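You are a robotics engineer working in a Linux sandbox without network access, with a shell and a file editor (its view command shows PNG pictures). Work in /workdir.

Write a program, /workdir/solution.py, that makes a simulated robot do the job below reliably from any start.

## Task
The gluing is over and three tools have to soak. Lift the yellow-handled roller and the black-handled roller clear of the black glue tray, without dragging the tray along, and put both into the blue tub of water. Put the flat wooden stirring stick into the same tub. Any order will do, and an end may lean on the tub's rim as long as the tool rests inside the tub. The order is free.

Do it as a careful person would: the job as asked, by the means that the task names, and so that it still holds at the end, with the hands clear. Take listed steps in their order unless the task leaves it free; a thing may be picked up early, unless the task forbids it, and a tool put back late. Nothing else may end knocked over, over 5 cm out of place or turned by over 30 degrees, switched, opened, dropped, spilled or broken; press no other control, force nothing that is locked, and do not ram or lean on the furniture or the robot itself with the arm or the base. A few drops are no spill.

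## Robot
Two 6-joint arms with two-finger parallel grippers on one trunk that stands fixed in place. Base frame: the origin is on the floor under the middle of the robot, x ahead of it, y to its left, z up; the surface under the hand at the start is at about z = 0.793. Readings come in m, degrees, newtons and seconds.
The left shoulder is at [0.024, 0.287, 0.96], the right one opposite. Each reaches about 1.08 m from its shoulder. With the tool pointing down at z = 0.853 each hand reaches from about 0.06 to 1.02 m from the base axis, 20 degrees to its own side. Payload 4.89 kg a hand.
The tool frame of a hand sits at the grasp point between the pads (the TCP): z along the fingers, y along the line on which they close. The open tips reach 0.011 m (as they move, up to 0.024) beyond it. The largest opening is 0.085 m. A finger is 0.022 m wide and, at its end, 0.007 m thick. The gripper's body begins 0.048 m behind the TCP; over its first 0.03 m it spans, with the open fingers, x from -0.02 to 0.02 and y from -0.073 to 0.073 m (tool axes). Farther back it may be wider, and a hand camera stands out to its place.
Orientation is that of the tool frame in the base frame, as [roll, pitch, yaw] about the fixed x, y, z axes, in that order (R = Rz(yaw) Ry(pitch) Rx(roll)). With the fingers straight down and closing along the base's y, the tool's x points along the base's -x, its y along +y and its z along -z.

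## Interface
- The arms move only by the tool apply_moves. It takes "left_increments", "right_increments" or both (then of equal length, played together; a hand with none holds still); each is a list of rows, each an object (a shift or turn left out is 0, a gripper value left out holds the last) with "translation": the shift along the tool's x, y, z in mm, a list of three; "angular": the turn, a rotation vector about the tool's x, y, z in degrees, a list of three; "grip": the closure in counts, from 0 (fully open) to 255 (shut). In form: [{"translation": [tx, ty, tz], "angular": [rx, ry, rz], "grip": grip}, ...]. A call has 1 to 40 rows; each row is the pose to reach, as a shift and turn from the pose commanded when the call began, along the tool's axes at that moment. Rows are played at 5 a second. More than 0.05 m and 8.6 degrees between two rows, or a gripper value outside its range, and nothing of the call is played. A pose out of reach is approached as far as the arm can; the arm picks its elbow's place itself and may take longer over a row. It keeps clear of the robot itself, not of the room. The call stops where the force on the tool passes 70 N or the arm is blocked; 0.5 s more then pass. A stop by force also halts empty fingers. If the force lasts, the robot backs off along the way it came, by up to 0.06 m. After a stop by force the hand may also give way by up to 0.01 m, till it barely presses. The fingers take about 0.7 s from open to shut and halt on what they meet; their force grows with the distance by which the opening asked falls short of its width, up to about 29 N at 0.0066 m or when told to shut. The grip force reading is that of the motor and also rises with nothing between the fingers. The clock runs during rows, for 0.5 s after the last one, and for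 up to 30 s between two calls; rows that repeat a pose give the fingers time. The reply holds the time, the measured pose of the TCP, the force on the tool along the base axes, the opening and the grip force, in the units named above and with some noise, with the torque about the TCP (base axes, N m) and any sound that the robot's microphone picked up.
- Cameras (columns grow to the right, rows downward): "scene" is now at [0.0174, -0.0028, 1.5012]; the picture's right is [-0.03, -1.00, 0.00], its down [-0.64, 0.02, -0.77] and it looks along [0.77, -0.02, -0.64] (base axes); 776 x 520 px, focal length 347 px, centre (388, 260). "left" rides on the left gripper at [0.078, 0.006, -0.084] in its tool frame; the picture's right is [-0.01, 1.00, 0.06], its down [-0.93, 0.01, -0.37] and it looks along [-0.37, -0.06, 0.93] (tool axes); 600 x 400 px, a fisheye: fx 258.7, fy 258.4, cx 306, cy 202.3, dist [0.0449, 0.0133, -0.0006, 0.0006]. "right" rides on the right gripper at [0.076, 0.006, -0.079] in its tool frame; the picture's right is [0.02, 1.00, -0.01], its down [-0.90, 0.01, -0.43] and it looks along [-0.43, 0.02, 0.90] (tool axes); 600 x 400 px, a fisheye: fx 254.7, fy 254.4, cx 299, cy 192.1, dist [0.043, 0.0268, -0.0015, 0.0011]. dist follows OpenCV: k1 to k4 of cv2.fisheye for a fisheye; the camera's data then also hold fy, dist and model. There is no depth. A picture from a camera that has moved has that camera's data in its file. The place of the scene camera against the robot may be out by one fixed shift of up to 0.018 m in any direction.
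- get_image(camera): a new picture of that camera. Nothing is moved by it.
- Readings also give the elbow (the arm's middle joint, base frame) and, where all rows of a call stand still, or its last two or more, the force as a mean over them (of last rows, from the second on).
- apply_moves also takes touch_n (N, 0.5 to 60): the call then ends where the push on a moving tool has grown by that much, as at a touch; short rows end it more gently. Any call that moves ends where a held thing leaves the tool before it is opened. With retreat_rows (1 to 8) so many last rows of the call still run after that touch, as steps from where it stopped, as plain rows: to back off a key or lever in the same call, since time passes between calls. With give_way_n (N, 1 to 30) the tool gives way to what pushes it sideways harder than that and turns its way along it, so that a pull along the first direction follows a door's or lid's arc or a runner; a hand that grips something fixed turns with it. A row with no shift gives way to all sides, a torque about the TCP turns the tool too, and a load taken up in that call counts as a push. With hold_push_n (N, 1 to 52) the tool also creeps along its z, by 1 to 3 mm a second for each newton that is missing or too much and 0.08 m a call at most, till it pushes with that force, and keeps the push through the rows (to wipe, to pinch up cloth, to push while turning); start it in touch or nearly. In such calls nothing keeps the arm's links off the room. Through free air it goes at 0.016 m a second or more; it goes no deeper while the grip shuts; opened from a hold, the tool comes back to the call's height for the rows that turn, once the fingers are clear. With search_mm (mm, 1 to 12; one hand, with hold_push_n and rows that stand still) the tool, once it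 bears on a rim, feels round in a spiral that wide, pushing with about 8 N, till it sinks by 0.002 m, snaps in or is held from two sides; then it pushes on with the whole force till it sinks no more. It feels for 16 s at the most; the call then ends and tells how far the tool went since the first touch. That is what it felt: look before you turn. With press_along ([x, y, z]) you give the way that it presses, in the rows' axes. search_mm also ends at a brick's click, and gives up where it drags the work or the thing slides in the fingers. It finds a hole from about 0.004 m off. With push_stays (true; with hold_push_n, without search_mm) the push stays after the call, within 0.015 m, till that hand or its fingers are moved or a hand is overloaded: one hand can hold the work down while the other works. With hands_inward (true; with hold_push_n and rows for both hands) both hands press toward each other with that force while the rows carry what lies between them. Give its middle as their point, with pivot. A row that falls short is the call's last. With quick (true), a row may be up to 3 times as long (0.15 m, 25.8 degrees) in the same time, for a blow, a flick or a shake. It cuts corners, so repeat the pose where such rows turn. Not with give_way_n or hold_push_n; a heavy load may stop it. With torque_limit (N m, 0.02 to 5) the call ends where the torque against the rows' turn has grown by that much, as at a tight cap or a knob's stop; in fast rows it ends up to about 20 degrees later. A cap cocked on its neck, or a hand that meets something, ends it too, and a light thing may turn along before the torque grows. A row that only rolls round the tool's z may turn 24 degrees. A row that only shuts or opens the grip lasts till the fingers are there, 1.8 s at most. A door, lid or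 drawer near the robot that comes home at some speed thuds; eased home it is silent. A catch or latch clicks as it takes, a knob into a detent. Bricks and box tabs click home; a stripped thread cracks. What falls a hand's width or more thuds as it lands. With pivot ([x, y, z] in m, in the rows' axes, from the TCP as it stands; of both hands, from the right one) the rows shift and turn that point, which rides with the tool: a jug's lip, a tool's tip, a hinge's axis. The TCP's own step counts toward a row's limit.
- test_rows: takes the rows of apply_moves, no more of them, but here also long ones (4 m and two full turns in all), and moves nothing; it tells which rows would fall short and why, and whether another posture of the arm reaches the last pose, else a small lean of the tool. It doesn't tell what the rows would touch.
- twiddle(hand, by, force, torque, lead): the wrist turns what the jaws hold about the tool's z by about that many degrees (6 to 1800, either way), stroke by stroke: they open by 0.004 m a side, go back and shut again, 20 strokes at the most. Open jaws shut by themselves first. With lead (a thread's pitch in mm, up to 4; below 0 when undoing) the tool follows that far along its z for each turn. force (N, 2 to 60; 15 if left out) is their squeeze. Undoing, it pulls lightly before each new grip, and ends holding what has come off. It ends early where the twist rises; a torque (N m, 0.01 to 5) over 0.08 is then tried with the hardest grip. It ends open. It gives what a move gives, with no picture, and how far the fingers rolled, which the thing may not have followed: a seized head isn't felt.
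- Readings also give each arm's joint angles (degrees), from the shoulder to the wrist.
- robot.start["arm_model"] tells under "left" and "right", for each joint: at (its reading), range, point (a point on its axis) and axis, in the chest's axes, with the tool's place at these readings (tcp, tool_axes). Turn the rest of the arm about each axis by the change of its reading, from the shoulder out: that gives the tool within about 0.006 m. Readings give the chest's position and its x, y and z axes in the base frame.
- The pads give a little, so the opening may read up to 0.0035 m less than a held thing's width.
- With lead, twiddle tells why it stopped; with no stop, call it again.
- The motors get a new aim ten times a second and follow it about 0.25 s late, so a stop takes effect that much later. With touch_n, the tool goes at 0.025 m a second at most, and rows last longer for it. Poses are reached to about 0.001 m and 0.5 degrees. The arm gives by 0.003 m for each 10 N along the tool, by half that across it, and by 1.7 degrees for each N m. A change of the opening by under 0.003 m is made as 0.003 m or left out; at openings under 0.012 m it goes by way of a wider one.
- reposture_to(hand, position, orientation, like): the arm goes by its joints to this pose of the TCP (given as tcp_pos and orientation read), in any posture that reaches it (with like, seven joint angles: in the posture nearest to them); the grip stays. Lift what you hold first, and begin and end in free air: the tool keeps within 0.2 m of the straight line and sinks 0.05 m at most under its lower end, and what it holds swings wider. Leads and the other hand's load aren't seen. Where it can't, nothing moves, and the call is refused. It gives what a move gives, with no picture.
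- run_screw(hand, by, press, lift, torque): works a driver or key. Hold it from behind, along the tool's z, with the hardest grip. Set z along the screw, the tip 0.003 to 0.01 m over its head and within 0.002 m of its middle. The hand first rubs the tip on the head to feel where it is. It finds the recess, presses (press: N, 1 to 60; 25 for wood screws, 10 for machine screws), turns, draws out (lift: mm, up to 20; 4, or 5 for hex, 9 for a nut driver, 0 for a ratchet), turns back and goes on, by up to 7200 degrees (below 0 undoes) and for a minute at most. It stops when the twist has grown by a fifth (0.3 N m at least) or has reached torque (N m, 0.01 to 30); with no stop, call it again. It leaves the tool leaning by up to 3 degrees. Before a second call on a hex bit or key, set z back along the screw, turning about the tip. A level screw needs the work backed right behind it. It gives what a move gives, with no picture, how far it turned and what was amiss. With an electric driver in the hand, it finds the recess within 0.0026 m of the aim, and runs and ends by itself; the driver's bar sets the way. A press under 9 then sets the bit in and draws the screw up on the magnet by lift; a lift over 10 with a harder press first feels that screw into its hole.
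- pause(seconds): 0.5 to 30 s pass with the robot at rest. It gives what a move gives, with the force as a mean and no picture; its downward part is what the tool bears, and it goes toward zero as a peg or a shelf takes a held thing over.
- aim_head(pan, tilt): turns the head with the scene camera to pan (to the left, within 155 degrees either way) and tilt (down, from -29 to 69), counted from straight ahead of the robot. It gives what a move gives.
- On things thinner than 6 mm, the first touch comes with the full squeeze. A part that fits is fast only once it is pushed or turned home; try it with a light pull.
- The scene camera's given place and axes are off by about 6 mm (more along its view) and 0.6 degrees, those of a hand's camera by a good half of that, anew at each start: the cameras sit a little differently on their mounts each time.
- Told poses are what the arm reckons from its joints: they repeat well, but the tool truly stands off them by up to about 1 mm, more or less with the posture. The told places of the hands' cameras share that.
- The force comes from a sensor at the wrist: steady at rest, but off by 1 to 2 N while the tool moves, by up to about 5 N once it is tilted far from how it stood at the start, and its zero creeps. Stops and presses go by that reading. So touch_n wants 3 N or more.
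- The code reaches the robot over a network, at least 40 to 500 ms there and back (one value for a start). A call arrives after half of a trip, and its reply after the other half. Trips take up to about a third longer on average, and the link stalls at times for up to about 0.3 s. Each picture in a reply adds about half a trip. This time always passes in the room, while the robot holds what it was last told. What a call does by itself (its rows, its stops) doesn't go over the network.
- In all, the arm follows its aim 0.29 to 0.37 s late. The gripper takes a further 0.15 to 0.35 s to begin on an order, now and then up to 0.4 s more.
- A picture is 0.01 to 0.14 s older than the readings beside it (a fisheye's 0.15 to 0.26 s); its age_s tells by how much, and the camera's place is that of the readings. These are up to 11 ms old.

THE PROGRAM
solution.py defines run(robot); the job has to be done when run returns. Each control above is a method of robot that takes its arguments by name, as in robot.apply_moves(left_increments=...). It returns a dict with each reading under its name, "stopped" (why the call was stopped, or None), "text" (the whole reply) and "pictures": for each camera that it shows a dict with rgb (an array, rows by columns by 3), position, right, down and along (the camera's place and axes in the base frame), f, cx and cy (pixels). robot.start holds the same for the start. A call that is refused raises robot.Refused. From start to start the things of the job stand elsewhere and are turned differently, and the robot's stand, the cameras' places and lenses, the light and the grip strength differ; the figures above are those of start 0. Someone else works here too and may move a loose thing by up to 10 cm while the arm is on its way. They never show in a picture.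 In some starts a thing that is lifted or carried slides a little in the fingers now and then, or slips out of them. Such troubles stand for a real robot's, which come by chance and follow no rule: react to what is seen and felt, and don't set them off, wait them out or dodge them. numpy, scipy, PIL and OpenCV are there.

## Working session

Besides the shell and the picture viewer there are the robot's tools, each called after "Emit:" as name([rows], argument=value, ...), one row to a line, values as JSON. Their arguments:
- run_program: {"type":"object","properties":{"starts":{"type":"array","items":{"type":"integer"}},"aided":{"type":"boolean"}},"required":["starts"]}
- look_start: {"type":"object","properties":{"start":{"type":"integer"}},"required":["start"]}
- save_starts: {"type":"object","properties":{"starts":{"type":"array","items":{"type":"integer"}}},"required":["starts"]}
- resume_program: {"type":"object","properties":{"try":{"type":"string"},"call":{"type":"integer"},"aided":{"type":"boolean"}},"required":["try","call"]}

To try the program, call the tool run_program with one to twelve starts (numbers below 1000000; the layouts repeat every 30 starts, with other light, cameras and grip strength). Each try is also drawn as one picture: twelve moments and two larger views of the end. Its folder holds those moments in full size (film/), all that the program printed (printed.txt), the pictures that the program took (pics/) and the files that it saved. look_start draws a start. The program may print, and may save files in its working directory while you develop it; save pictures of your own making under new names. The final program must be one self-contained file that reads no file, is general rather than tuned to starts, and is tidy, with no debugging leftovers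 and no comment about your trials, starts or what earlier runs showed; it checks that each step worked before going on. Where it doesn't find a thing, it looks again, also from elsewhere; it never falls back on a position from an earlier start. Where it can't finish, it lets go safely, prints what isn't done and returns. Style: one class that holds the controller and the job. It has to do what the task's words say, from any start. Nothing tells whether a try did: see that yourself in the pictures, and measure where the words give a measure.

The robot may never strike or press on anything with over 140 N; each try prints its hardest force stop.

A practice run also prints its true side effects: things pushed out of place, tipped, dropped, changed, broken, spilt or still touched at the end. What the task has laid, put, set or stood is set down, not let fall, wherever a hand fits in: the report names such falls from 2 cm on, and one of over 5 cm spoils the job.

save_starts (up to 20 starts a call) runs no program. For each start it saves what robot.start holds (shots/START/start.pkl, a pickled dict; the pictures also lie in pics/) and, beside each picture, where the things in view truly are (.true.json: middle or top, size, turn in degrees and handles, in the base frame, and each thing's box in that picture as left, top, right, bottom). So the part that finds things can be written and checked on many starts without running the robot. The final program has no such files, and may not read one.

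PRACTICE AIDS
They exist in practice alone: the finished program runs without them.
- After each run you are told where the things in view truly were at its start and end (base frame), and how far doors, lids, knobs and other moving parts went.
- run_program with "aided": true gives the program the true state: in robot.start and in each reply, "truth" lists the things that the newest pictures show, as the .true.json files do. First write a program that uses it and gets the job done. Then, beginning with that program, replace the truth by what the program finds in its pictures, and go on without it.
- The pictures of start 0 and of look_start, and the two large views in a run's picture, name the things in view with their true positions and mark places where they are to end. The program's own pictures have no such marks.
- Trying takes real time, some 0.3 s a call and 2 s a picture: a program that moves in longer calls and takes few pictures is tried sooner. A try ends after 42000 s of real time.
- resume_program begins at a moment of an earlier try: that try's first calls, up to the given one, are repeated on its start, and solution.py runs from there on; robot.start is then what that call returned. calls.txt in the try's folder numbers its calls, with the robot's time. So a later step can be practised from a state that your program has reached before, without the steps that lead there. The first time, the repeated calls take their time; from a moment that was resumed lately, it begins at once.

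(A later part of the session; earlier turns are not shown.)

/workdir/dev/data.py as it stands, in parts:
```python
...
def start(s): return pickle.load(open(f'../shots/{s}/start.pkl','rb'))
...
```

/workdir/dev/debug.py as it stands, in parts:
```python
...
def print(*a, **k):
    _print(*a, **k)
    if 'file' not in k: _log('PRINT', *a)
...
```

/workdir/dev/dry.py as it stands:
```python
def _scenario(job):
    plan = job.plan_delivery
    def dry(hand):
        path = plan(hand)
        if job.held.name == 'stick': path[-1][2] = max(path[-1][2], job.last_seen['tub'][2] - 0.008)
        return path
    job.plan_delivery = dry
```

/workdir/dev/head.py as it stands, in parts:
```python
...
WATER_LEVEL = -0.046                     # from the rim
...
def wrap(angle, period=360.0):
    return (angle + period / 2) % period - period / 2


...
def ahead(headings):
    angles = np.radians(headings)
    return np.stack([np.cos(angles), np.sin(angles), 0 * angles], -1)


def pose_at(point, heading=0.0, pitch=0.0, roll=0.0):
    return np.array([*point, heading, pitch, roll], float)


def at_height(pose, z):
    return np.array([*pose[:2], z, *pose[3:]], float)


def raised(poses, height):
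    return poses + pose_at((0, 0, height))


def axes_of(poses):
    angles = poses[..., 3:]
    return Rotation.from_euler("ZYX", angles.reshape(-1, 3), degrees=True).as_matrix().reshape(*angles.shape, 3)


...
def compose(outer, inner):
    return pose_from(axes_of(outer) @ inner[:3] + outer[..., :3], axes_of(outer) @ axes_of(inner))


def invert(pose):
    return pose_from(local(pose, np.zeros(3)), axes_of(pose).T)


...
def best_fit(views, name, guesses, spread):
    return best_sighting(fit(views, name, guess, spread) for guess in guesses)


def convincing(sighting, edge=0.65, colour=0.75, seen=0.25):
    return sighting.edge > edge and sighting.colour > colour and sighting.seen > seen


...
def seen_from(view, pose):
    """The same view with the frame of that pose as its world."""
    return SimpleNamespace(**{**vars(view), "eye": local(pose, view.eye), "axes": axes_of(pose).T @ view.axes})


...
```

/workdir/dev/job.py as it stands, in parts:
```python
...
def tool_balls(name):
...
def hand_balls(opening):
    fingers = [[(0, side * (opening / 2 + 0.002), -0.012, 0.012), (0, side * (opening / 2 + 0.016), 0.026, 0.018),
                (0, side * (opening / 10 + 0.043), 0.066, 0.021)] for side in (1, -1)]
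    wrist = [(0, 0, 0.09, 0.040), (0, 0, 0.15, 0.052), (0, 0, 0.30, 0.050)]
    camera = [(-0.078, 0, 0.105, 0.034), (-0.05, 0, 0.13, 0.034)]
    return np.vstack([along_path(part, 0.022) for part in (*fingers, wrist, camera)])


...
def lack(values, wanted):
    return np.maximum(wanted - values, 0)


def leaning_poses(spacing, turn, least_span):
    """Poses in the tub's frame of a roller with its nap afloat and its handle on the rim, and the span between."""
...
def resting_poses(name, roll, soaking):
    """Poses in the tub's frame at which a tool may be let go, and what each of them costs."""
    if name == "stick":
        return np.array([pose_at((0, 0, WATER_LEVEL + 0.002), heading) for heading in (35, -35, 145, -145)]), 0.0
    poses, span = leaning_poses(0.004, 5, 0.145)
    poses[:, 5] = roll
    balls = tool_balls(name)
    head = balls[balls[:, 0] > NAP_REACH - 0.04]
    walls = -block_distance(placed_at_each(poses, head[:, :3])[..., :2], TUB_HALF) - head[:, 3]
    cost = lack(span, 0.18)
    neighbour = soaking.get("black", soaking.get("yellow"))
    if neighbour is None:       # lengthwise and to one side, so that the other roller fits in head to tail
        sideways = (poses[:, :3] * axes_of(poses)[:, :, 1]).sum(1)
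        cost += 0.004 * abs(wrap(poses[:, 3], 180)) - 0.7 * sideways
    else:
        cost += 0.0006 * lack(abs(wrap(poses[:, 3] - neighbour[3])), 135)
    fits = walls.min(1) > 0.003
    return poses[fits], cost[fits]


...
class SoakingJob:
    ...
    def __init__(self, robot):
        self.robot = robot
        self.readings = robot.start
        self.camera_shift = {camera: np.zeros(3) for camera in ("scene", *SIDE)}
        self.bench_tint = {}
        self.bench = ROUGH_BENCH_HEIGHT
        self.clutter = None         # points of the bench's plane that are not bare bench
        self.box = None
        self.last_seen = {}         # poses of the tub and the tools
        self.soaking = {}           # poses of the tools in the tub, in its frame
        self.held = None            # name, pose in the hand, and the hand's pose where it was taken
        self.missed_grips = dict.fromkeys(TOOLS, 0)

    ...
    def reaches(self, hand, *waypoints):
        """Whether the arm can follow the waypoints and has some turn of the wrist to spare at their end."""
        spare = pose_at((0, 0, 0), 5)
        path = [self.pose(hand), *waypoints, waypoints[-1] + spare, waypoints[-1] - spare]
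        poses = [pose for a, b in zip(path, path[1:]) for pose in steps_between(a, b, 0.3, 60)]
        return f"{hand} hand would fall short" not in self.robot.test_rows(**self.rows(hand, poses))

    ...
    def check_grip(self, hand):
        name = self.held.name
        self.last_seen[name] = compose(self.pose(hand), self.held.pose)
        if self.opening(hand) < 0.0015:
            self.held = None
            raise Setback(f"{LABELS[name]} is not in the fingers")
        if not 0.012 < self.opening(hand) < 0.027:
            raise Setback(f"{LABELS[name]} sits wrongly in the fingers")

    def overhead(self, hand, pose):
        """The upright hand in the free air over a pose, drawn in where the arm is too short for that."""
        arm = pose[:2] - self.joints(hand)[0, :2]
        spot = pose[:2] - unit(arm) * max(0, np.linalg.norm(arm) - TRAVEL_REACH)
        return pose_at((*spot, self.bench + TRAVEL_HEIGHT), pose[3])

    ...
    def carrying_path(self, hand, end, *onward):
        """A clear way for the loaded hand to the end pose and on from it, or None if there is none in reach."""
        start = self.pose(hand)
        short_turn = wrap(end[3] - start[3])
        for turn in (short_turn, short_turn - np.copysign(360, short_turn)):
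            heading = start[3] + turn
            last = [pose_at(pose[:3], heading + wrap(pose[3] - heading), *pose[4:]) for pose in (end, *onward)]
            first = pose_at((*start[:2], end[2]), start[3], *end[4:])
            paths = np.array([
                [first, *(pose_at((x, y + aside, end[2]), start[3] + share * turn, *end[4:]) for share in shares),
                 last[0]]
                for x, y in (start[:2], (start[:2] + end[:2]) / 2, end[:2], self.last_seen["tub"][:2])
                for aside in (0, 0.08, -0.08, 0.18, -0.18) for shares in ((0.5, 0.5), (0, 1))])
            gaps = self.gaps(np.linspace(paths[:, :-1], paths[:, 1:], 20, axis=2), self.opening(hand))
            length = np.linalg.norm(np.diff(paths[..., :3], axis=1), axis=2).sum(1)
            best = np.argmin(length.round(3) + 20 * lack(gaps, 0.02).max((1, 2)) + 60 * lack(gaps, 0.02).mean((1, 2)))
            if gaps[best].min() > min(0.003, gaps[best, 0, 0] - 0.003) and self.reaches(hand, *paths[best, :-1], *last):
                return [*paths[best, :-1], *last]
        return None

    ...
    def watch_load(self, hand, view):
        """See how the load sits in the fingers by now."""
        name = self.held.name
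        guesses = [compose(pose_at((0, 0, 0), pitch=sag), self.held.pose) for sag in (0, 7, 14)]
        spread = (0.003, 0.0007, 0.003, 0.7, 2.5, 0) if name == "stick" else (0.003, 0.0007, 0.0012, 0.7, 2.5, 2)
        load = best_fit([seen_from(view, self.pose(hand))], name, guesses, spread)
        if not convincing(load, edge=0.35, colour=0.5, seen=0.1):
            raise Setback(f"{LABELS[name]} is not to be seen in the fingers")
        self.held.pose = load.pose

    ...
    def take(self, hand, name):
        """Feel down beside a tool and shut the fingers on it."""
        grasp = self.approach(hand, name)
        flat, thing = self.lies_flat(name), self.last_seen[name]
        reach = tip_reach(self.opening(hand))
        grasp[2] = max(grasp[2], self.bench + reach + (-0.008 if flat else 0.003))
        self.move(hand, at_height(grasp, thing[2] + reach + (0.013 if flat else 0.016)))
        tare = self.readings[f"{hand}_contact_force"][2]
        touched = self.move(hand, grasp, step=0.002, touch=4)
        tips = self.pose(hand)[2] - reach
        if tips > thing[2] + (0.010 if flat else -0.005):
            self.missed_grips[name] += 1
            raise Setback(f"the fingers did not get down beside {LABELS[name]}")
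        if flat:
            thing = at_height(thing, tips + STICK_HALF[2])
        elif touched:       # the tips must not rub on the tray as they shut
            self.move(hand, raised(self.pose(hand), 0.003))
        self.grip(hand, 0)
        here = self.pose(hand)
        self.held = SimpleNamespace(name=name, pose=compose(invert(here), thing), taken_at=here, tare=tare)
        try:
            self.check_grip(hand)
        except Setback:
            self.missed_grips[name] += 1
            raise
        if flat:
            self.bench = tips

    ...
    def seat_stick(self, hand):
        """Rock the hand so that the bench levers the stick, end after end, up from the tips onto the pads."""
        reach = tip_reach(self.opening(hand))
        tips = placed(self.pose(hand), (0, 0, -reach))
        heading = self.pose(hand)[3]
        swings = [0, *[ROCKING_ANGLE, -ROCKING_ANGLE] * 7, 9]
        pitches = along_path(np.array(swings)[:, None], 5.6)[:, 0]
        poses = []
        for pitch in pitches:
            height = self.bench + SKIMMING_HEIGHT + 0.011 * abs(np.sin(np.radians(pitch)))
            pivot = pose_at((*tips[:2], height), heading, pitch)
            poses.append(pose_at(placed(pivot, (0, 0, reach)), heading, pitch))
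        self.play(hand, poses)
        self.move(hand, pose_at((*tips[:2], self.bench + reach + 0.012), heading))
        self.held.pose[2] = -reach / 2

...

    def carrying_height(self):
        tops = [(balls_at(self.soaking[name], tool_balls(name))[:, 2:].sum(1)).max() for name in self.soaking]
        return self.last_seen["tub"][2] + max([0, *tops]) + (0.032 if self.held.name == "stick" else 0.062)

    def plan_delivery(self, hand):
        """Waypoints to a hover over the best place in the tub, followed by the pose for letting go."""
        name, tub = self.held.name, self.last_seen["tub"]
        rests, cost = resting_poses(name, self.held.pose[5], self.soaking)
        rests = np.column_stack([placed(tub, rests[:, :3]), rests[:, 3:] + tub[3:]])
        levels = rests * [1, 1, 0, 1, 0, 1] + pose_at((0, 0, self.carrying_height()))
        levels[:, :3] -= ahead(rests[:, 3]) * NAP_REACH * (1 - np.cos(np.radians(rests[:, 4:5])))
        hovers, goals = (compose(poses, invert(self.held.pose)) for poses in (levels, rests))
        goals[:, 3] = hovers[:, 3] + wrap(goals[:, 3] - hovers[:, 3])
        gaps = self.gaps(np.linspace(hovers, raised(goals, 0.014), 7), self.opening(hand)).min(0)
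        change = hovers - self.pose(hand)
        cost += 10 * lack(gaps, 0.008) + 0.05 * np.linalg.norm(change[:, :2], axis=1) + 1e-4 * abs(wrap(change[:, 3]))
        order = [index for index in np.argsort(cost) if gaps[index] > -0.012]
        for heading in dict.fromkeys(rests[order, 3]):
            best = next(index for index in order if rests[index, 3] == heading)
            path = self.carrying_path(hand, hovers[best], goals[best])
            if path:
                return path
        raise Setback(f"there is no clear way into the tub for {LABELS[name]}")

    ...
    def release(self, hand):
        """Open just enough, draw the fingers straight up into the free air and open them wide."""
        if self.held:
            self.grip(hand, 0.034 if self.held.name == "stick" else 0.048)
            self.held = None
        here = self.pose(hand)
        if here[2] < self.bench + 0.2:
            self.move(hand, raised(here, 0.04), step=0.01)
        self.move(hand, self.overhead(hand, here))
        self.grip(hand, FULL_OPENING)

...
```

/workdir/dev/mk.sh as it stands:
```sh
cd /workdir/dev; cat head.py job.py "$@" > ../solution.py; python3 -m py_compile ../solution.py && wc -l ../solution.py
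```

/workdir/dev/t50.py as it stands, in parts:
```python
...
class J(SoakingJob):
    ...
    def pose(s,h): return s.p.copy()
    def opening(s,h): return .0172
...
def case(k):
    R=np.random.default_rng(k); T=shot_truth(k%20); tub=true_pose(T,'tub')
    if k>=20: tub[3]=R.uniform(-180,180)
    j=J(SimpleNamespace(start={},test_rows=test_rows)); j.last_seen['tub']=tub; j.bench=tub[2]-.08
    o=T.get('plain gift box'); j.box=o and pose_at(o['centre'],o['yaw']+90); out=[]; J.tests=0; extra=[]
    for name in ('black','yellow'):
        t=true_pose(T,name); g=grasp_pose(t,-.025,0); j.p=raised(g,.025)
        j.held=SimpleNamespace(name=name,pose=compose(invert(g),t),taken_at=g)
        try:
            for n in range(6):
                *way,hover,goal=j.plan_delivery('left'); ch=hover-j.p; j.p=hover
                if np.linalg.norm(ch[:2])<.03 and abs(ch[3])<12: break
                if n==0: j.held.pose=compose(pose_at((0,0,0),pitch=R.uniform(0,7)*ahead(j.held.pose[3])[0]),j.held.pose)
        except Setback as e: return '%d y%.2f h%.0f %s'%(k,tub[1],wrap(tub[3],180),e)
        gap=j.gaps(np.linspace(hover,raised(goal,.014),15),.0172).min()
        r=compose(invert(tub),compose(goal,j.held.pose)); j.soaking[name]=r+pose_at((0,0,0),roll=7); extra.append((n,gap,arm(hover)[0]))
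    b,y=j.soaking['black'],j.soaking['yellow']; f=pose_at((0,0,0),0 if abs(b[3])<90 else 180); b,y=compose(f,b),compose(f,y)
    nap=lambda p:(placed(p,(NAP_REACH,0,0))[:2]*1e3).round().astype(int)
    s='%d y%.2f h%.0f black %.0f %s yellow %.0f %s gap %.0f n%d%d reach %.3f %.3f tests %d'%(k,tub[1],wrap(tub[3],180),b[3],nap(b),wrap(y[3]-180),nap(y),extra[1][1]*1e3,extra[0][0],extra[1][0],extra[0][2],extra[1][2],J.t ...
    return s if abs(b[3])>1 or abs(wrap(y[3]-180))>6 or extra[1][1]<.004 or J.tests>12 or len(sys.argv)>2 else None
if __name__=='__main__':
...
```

```bash
cd /workdir/dev && python3 - <<'E'
s=open('job.py').read()
def rep(a,b):
    global s
    assert s.count(a)==1,(s.count(a),a)
    s=s.replace(a,b)
rep("leaning_poses(0.004, 5, 0.145)","leaning_poses(0.003, 5, 0.145)")
rep('''    cost = lack(span, 0.18)
    neighbour = soaking.get("black", soaking.get("yellow"))
    if neighbour is None:       # lengthwise and to one side, so that the other roller fits in head to tail
        sideways = (poses[:, :3] * axes_of(poses)[:, :, 1]).sum(1)
        cost += 0.004 * abs(wrap(poses[:, 3], 180)) - 0.7 * sideways
''','''    cost = lack(span, 0.18) + 0.004 * np.minimum(abs(wrap(poses[:, 3], 180)), 20)      # askew, it would slide
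    neighbour = soaking.get("black", soaking.get("yellow"))
    if neighbour is None:       # to one side, so that the other roller fits in head to tail
        cost -= 0.7 * (poses[:, :3] * axes_of(poses)[:, :, 1]).sum(1)
''')
rep("spare = pose_at((0, 0, 0), 5)","spare = pose_at((0, 0, 0), 2)")
rep('''            first = pose_at((*start[:2], end[2]), start[3], *end[4:])
''','')
rep('''        short_turn = wrap(end[3] - start[3])
''','''        first = at_height(self.overhead(hand, start), end[2])
        short_turn = wrap(end[3] - start[3])
''')
rep("for x, y in (start[:2], (start[:2] + end[:2]) / 2, end[:2], self","for x, y in ((first[:2] + end[:2]) / 2, first[:2], end[:2], self")
rep('''        name = self.held.name
        guesses = [compose(pose_at((0, 0, 0), pitch=sag), self.held.pose) for sag in (0, 7, 14)]
        spread = (0.003, 0.0007, 0.003, 0.7, 2.5, 0) if name == "stick" else (0.003, 0.0007, 0.0012, 0.7, 2.5, 2)
        load = best_fit([seen_from(view, self.pose(hand))], name, guesses, spread)
        if not convincing(load, edge=0.35, colour=0.5, seen=0.1):
''','''        name, gripped, views = self.held.name, self.held.gripped, [seen_from(view, self.pose(hand))]
        if name == "stick":
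            sags, spread = np.array([0, 8, -8]), (0.003, 0.0007, 0.003, 0.7, 2.5, 0)
        else:
            sags, spread = np.arange(0, 21, 4) * ahead(gripped[3])[0], (0.003, 0.0012, 0.0012, 1, 0, 2)
        sightings = [fit(views, name, compose(pose_at((0, 0, 0), pitch=sag), gripped), spread) for sag in sags]
        load = sightings[np.argmax([sighting.merit for sighting in sightings] - 0.005 * abs(sags))]
        if not convincing(load, edge=0.35, colour=0.15, seen=0.1):
''')
rep('''"""See how the load sits in the fingers by now."""''','''"""See how far the load has slid and sagged in the fingers; in doubt, the lesser sag is taken."""''')
rep('''        self.held = SimpleNamespace(name=name, pose=compose(invert(here), thing), taken_at=here, tare=tare)
''','''        gripped = compose(invert(here), thing)
        self.held = SimpleNamespace(name=name, gripped=gripped, pose=gripped, taken_at=here, tare=tare)
''')
rep("self.held.pose[2] = -reach / 2","self.held.pose = self.held.gripped = at_height(self.held.gripped, -reach / 2)")
rep("# name, pose in the hand, and the hand's pose where it was taken","# the load: its first and present pose in the hand, and where it was taken")
rep('''    def carrying_height(self):
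''','''    def carrying_height(self):
        """How high the stick or a nap has to be to pass over the tub and all that leans in it."""
''')
rep('else 0.062)','else 0.048)')
rep('''        levels = rests * [1, 1, 0, 1, 0, 1] + pose_at((0, 0, self.carrying_height()))
        levels[:, :3] -= ahead(rests[:, 3]) * NAP_REACH * (1 - np.cos(np.radians(rests[:, 4:5])))
        hovers, goals = (compose(poses, invert(self.held.pose)) for poses in (levels, rests))
        goals[:, 3] = hovers[:, 3] + wrap(goals[:, 3] - hovers[:, 3])
        gaps = self.gaps(np.linspace(hovers, raised(goals, 0.014), 7), self.opening(hand)).min(0)
''','''        goals = compose(rests, invert(self.held.pose))
        hovers = raised(goals, self.carrying_height() - tub[2] - WATER_LEVEL)
        gaps = self.gaps(np.linspace(hovers, raised(goals, 0.014), 10), self.opening(hand)).min(0)
''')
open('job.py','w').write(s)
E
sed -i 's/abs(wrap(y\[3\]-180))>6 or extra\[1\]\[1\]<.004 or J.tests>12/abs(wrap(y[3]-180))>6 or extra[1][1]<.004 or J.tests>16/' t50.py; time OMP_NUM_THREADS=1 python3 t50.py 100
```

```text
33 y0.18 h-20 black 0 [71 18] yellow -10 [-68 -30] gap 5 n11 reach 0.408 0.551 tests 22
41 y0.14 h-17 black 0 [71 18] yellow 10 [-68 -42] gap 8 n11 reach 0.474 0.597 tests 17
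51 y0.15 h-21 black 0 [71 18] yellow -10 [-68 -36] gap 9 n11 reach 0.496 0.616 tests 18
66 y0.06 h-27 black 0 [71 18] yellow 10 [-68 -42] gap 8 n11 reach 0.481 0.602 tests 17
67 y0.01 h-31 black -0 [71 18] yellow 10 [-68 -42] gap 8 n11 reach 0.535 0.655 tests 21
78 y0.05 h-29 black 0 [71 18] yellow 10 [-68 -42] gap 8 n11 reach 0.471 0.613 tests 21
79 y0.05 h-29 black 0 [71 18] yellow -10 [-68 -36] gap 9 n11 reach 0.531 0.672 tests 12
93 plain
real	4m13.365s
user	7m21.550s
sys	0m42.084s
```

```bash
cd /workdir/dev && python3 - <<'E'
from rec import *
for n in ('black','yellow'):
    t=time.time(); p,c=resting_poses(n,2,{}); print(n,len(p),len(set(p[:,3].round())),len(tool_balls(n))+len(hand_balls(.017)),time.time()-t)
E
sh mk.sh debug.py dry.py
```

```text
black 2772 38 64 0.16679096221923828
yellow 9206 46 58 0.16523289680480957
1285 ../solution.py
```

```bash
cd /workdir/dev && python3 - <<'E'
s=open('job.py').read()
def rep(a,b):
    global s
    assert s.count(a)==1,(s.count(a),a)
    s=s.replace(a,b)
rep("    fits = walls.min(1) > 0.003\n    return poses[fits], cost[fits]","    snug = (walls.min(1) > 0.003) & (walls.min(1) < 0.016)\n    return poses[snug], cost[snug]")
rep('''        hovers = raised(goals, self.carrying_height() - tub[2] - WATER_LEVEL)
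        gaps = self.gaps(np.linspace(hovers, raised(goals, 0.014), 10), self.opening(hand)).min(0)
''','''        lifts = np.linspace(0.014, self.carrying_height() - tub[2] - WATER_LEVEL, 10)
        gaps = np.min([self.gaps(raised(goals, lift), self.opening(hand)) for lift in lifts], 0)
        hovers = raised(goals, lifts[-1])
''')
open('job.py','w').write(s)
E
time OMP_NUM_THREADS=1 python3 t50.py 20 v | cut -c1-110 | sed -n '1p;5,6p;13p;17p;19p'; sh mk.sh debug.py dry.py
```

```text
0 y-0.09 h20 black -0 [71 18] yellow 0 [-71 -39] gap 9 n11 reach 0.644 0.755 tests 4
4 y-0.20 h-66 black 0 [71 18] yellow 0 [-71 -39] gap 9 n11 reach 0.666 0.801 tests 4
5 y0.08 h82 black 0 [71 18] yellow 0 [-71 -39] gap 9 n11 reach 0.495 0.541 tests 4
12 y-0.15 h-55 black 0 [71 18] yellow 0 [-71 -39] gap 9 n11 reach 0.622 0.760 tests 4
16 y-0.07 h-3 black 0 [71 18] yellow 0 [-71 -39] gap 9 n11 reach 0.652 0.792 tests 4
18 y0.05 h-25 black 0 [71 18] yellow 5 [-71 -39] gap 8 n11 reach 0.486 0.621 tests 9
1286 ../solution.py
real	0m38.371s
user	1m4.309s
sys	0m5.501s
```

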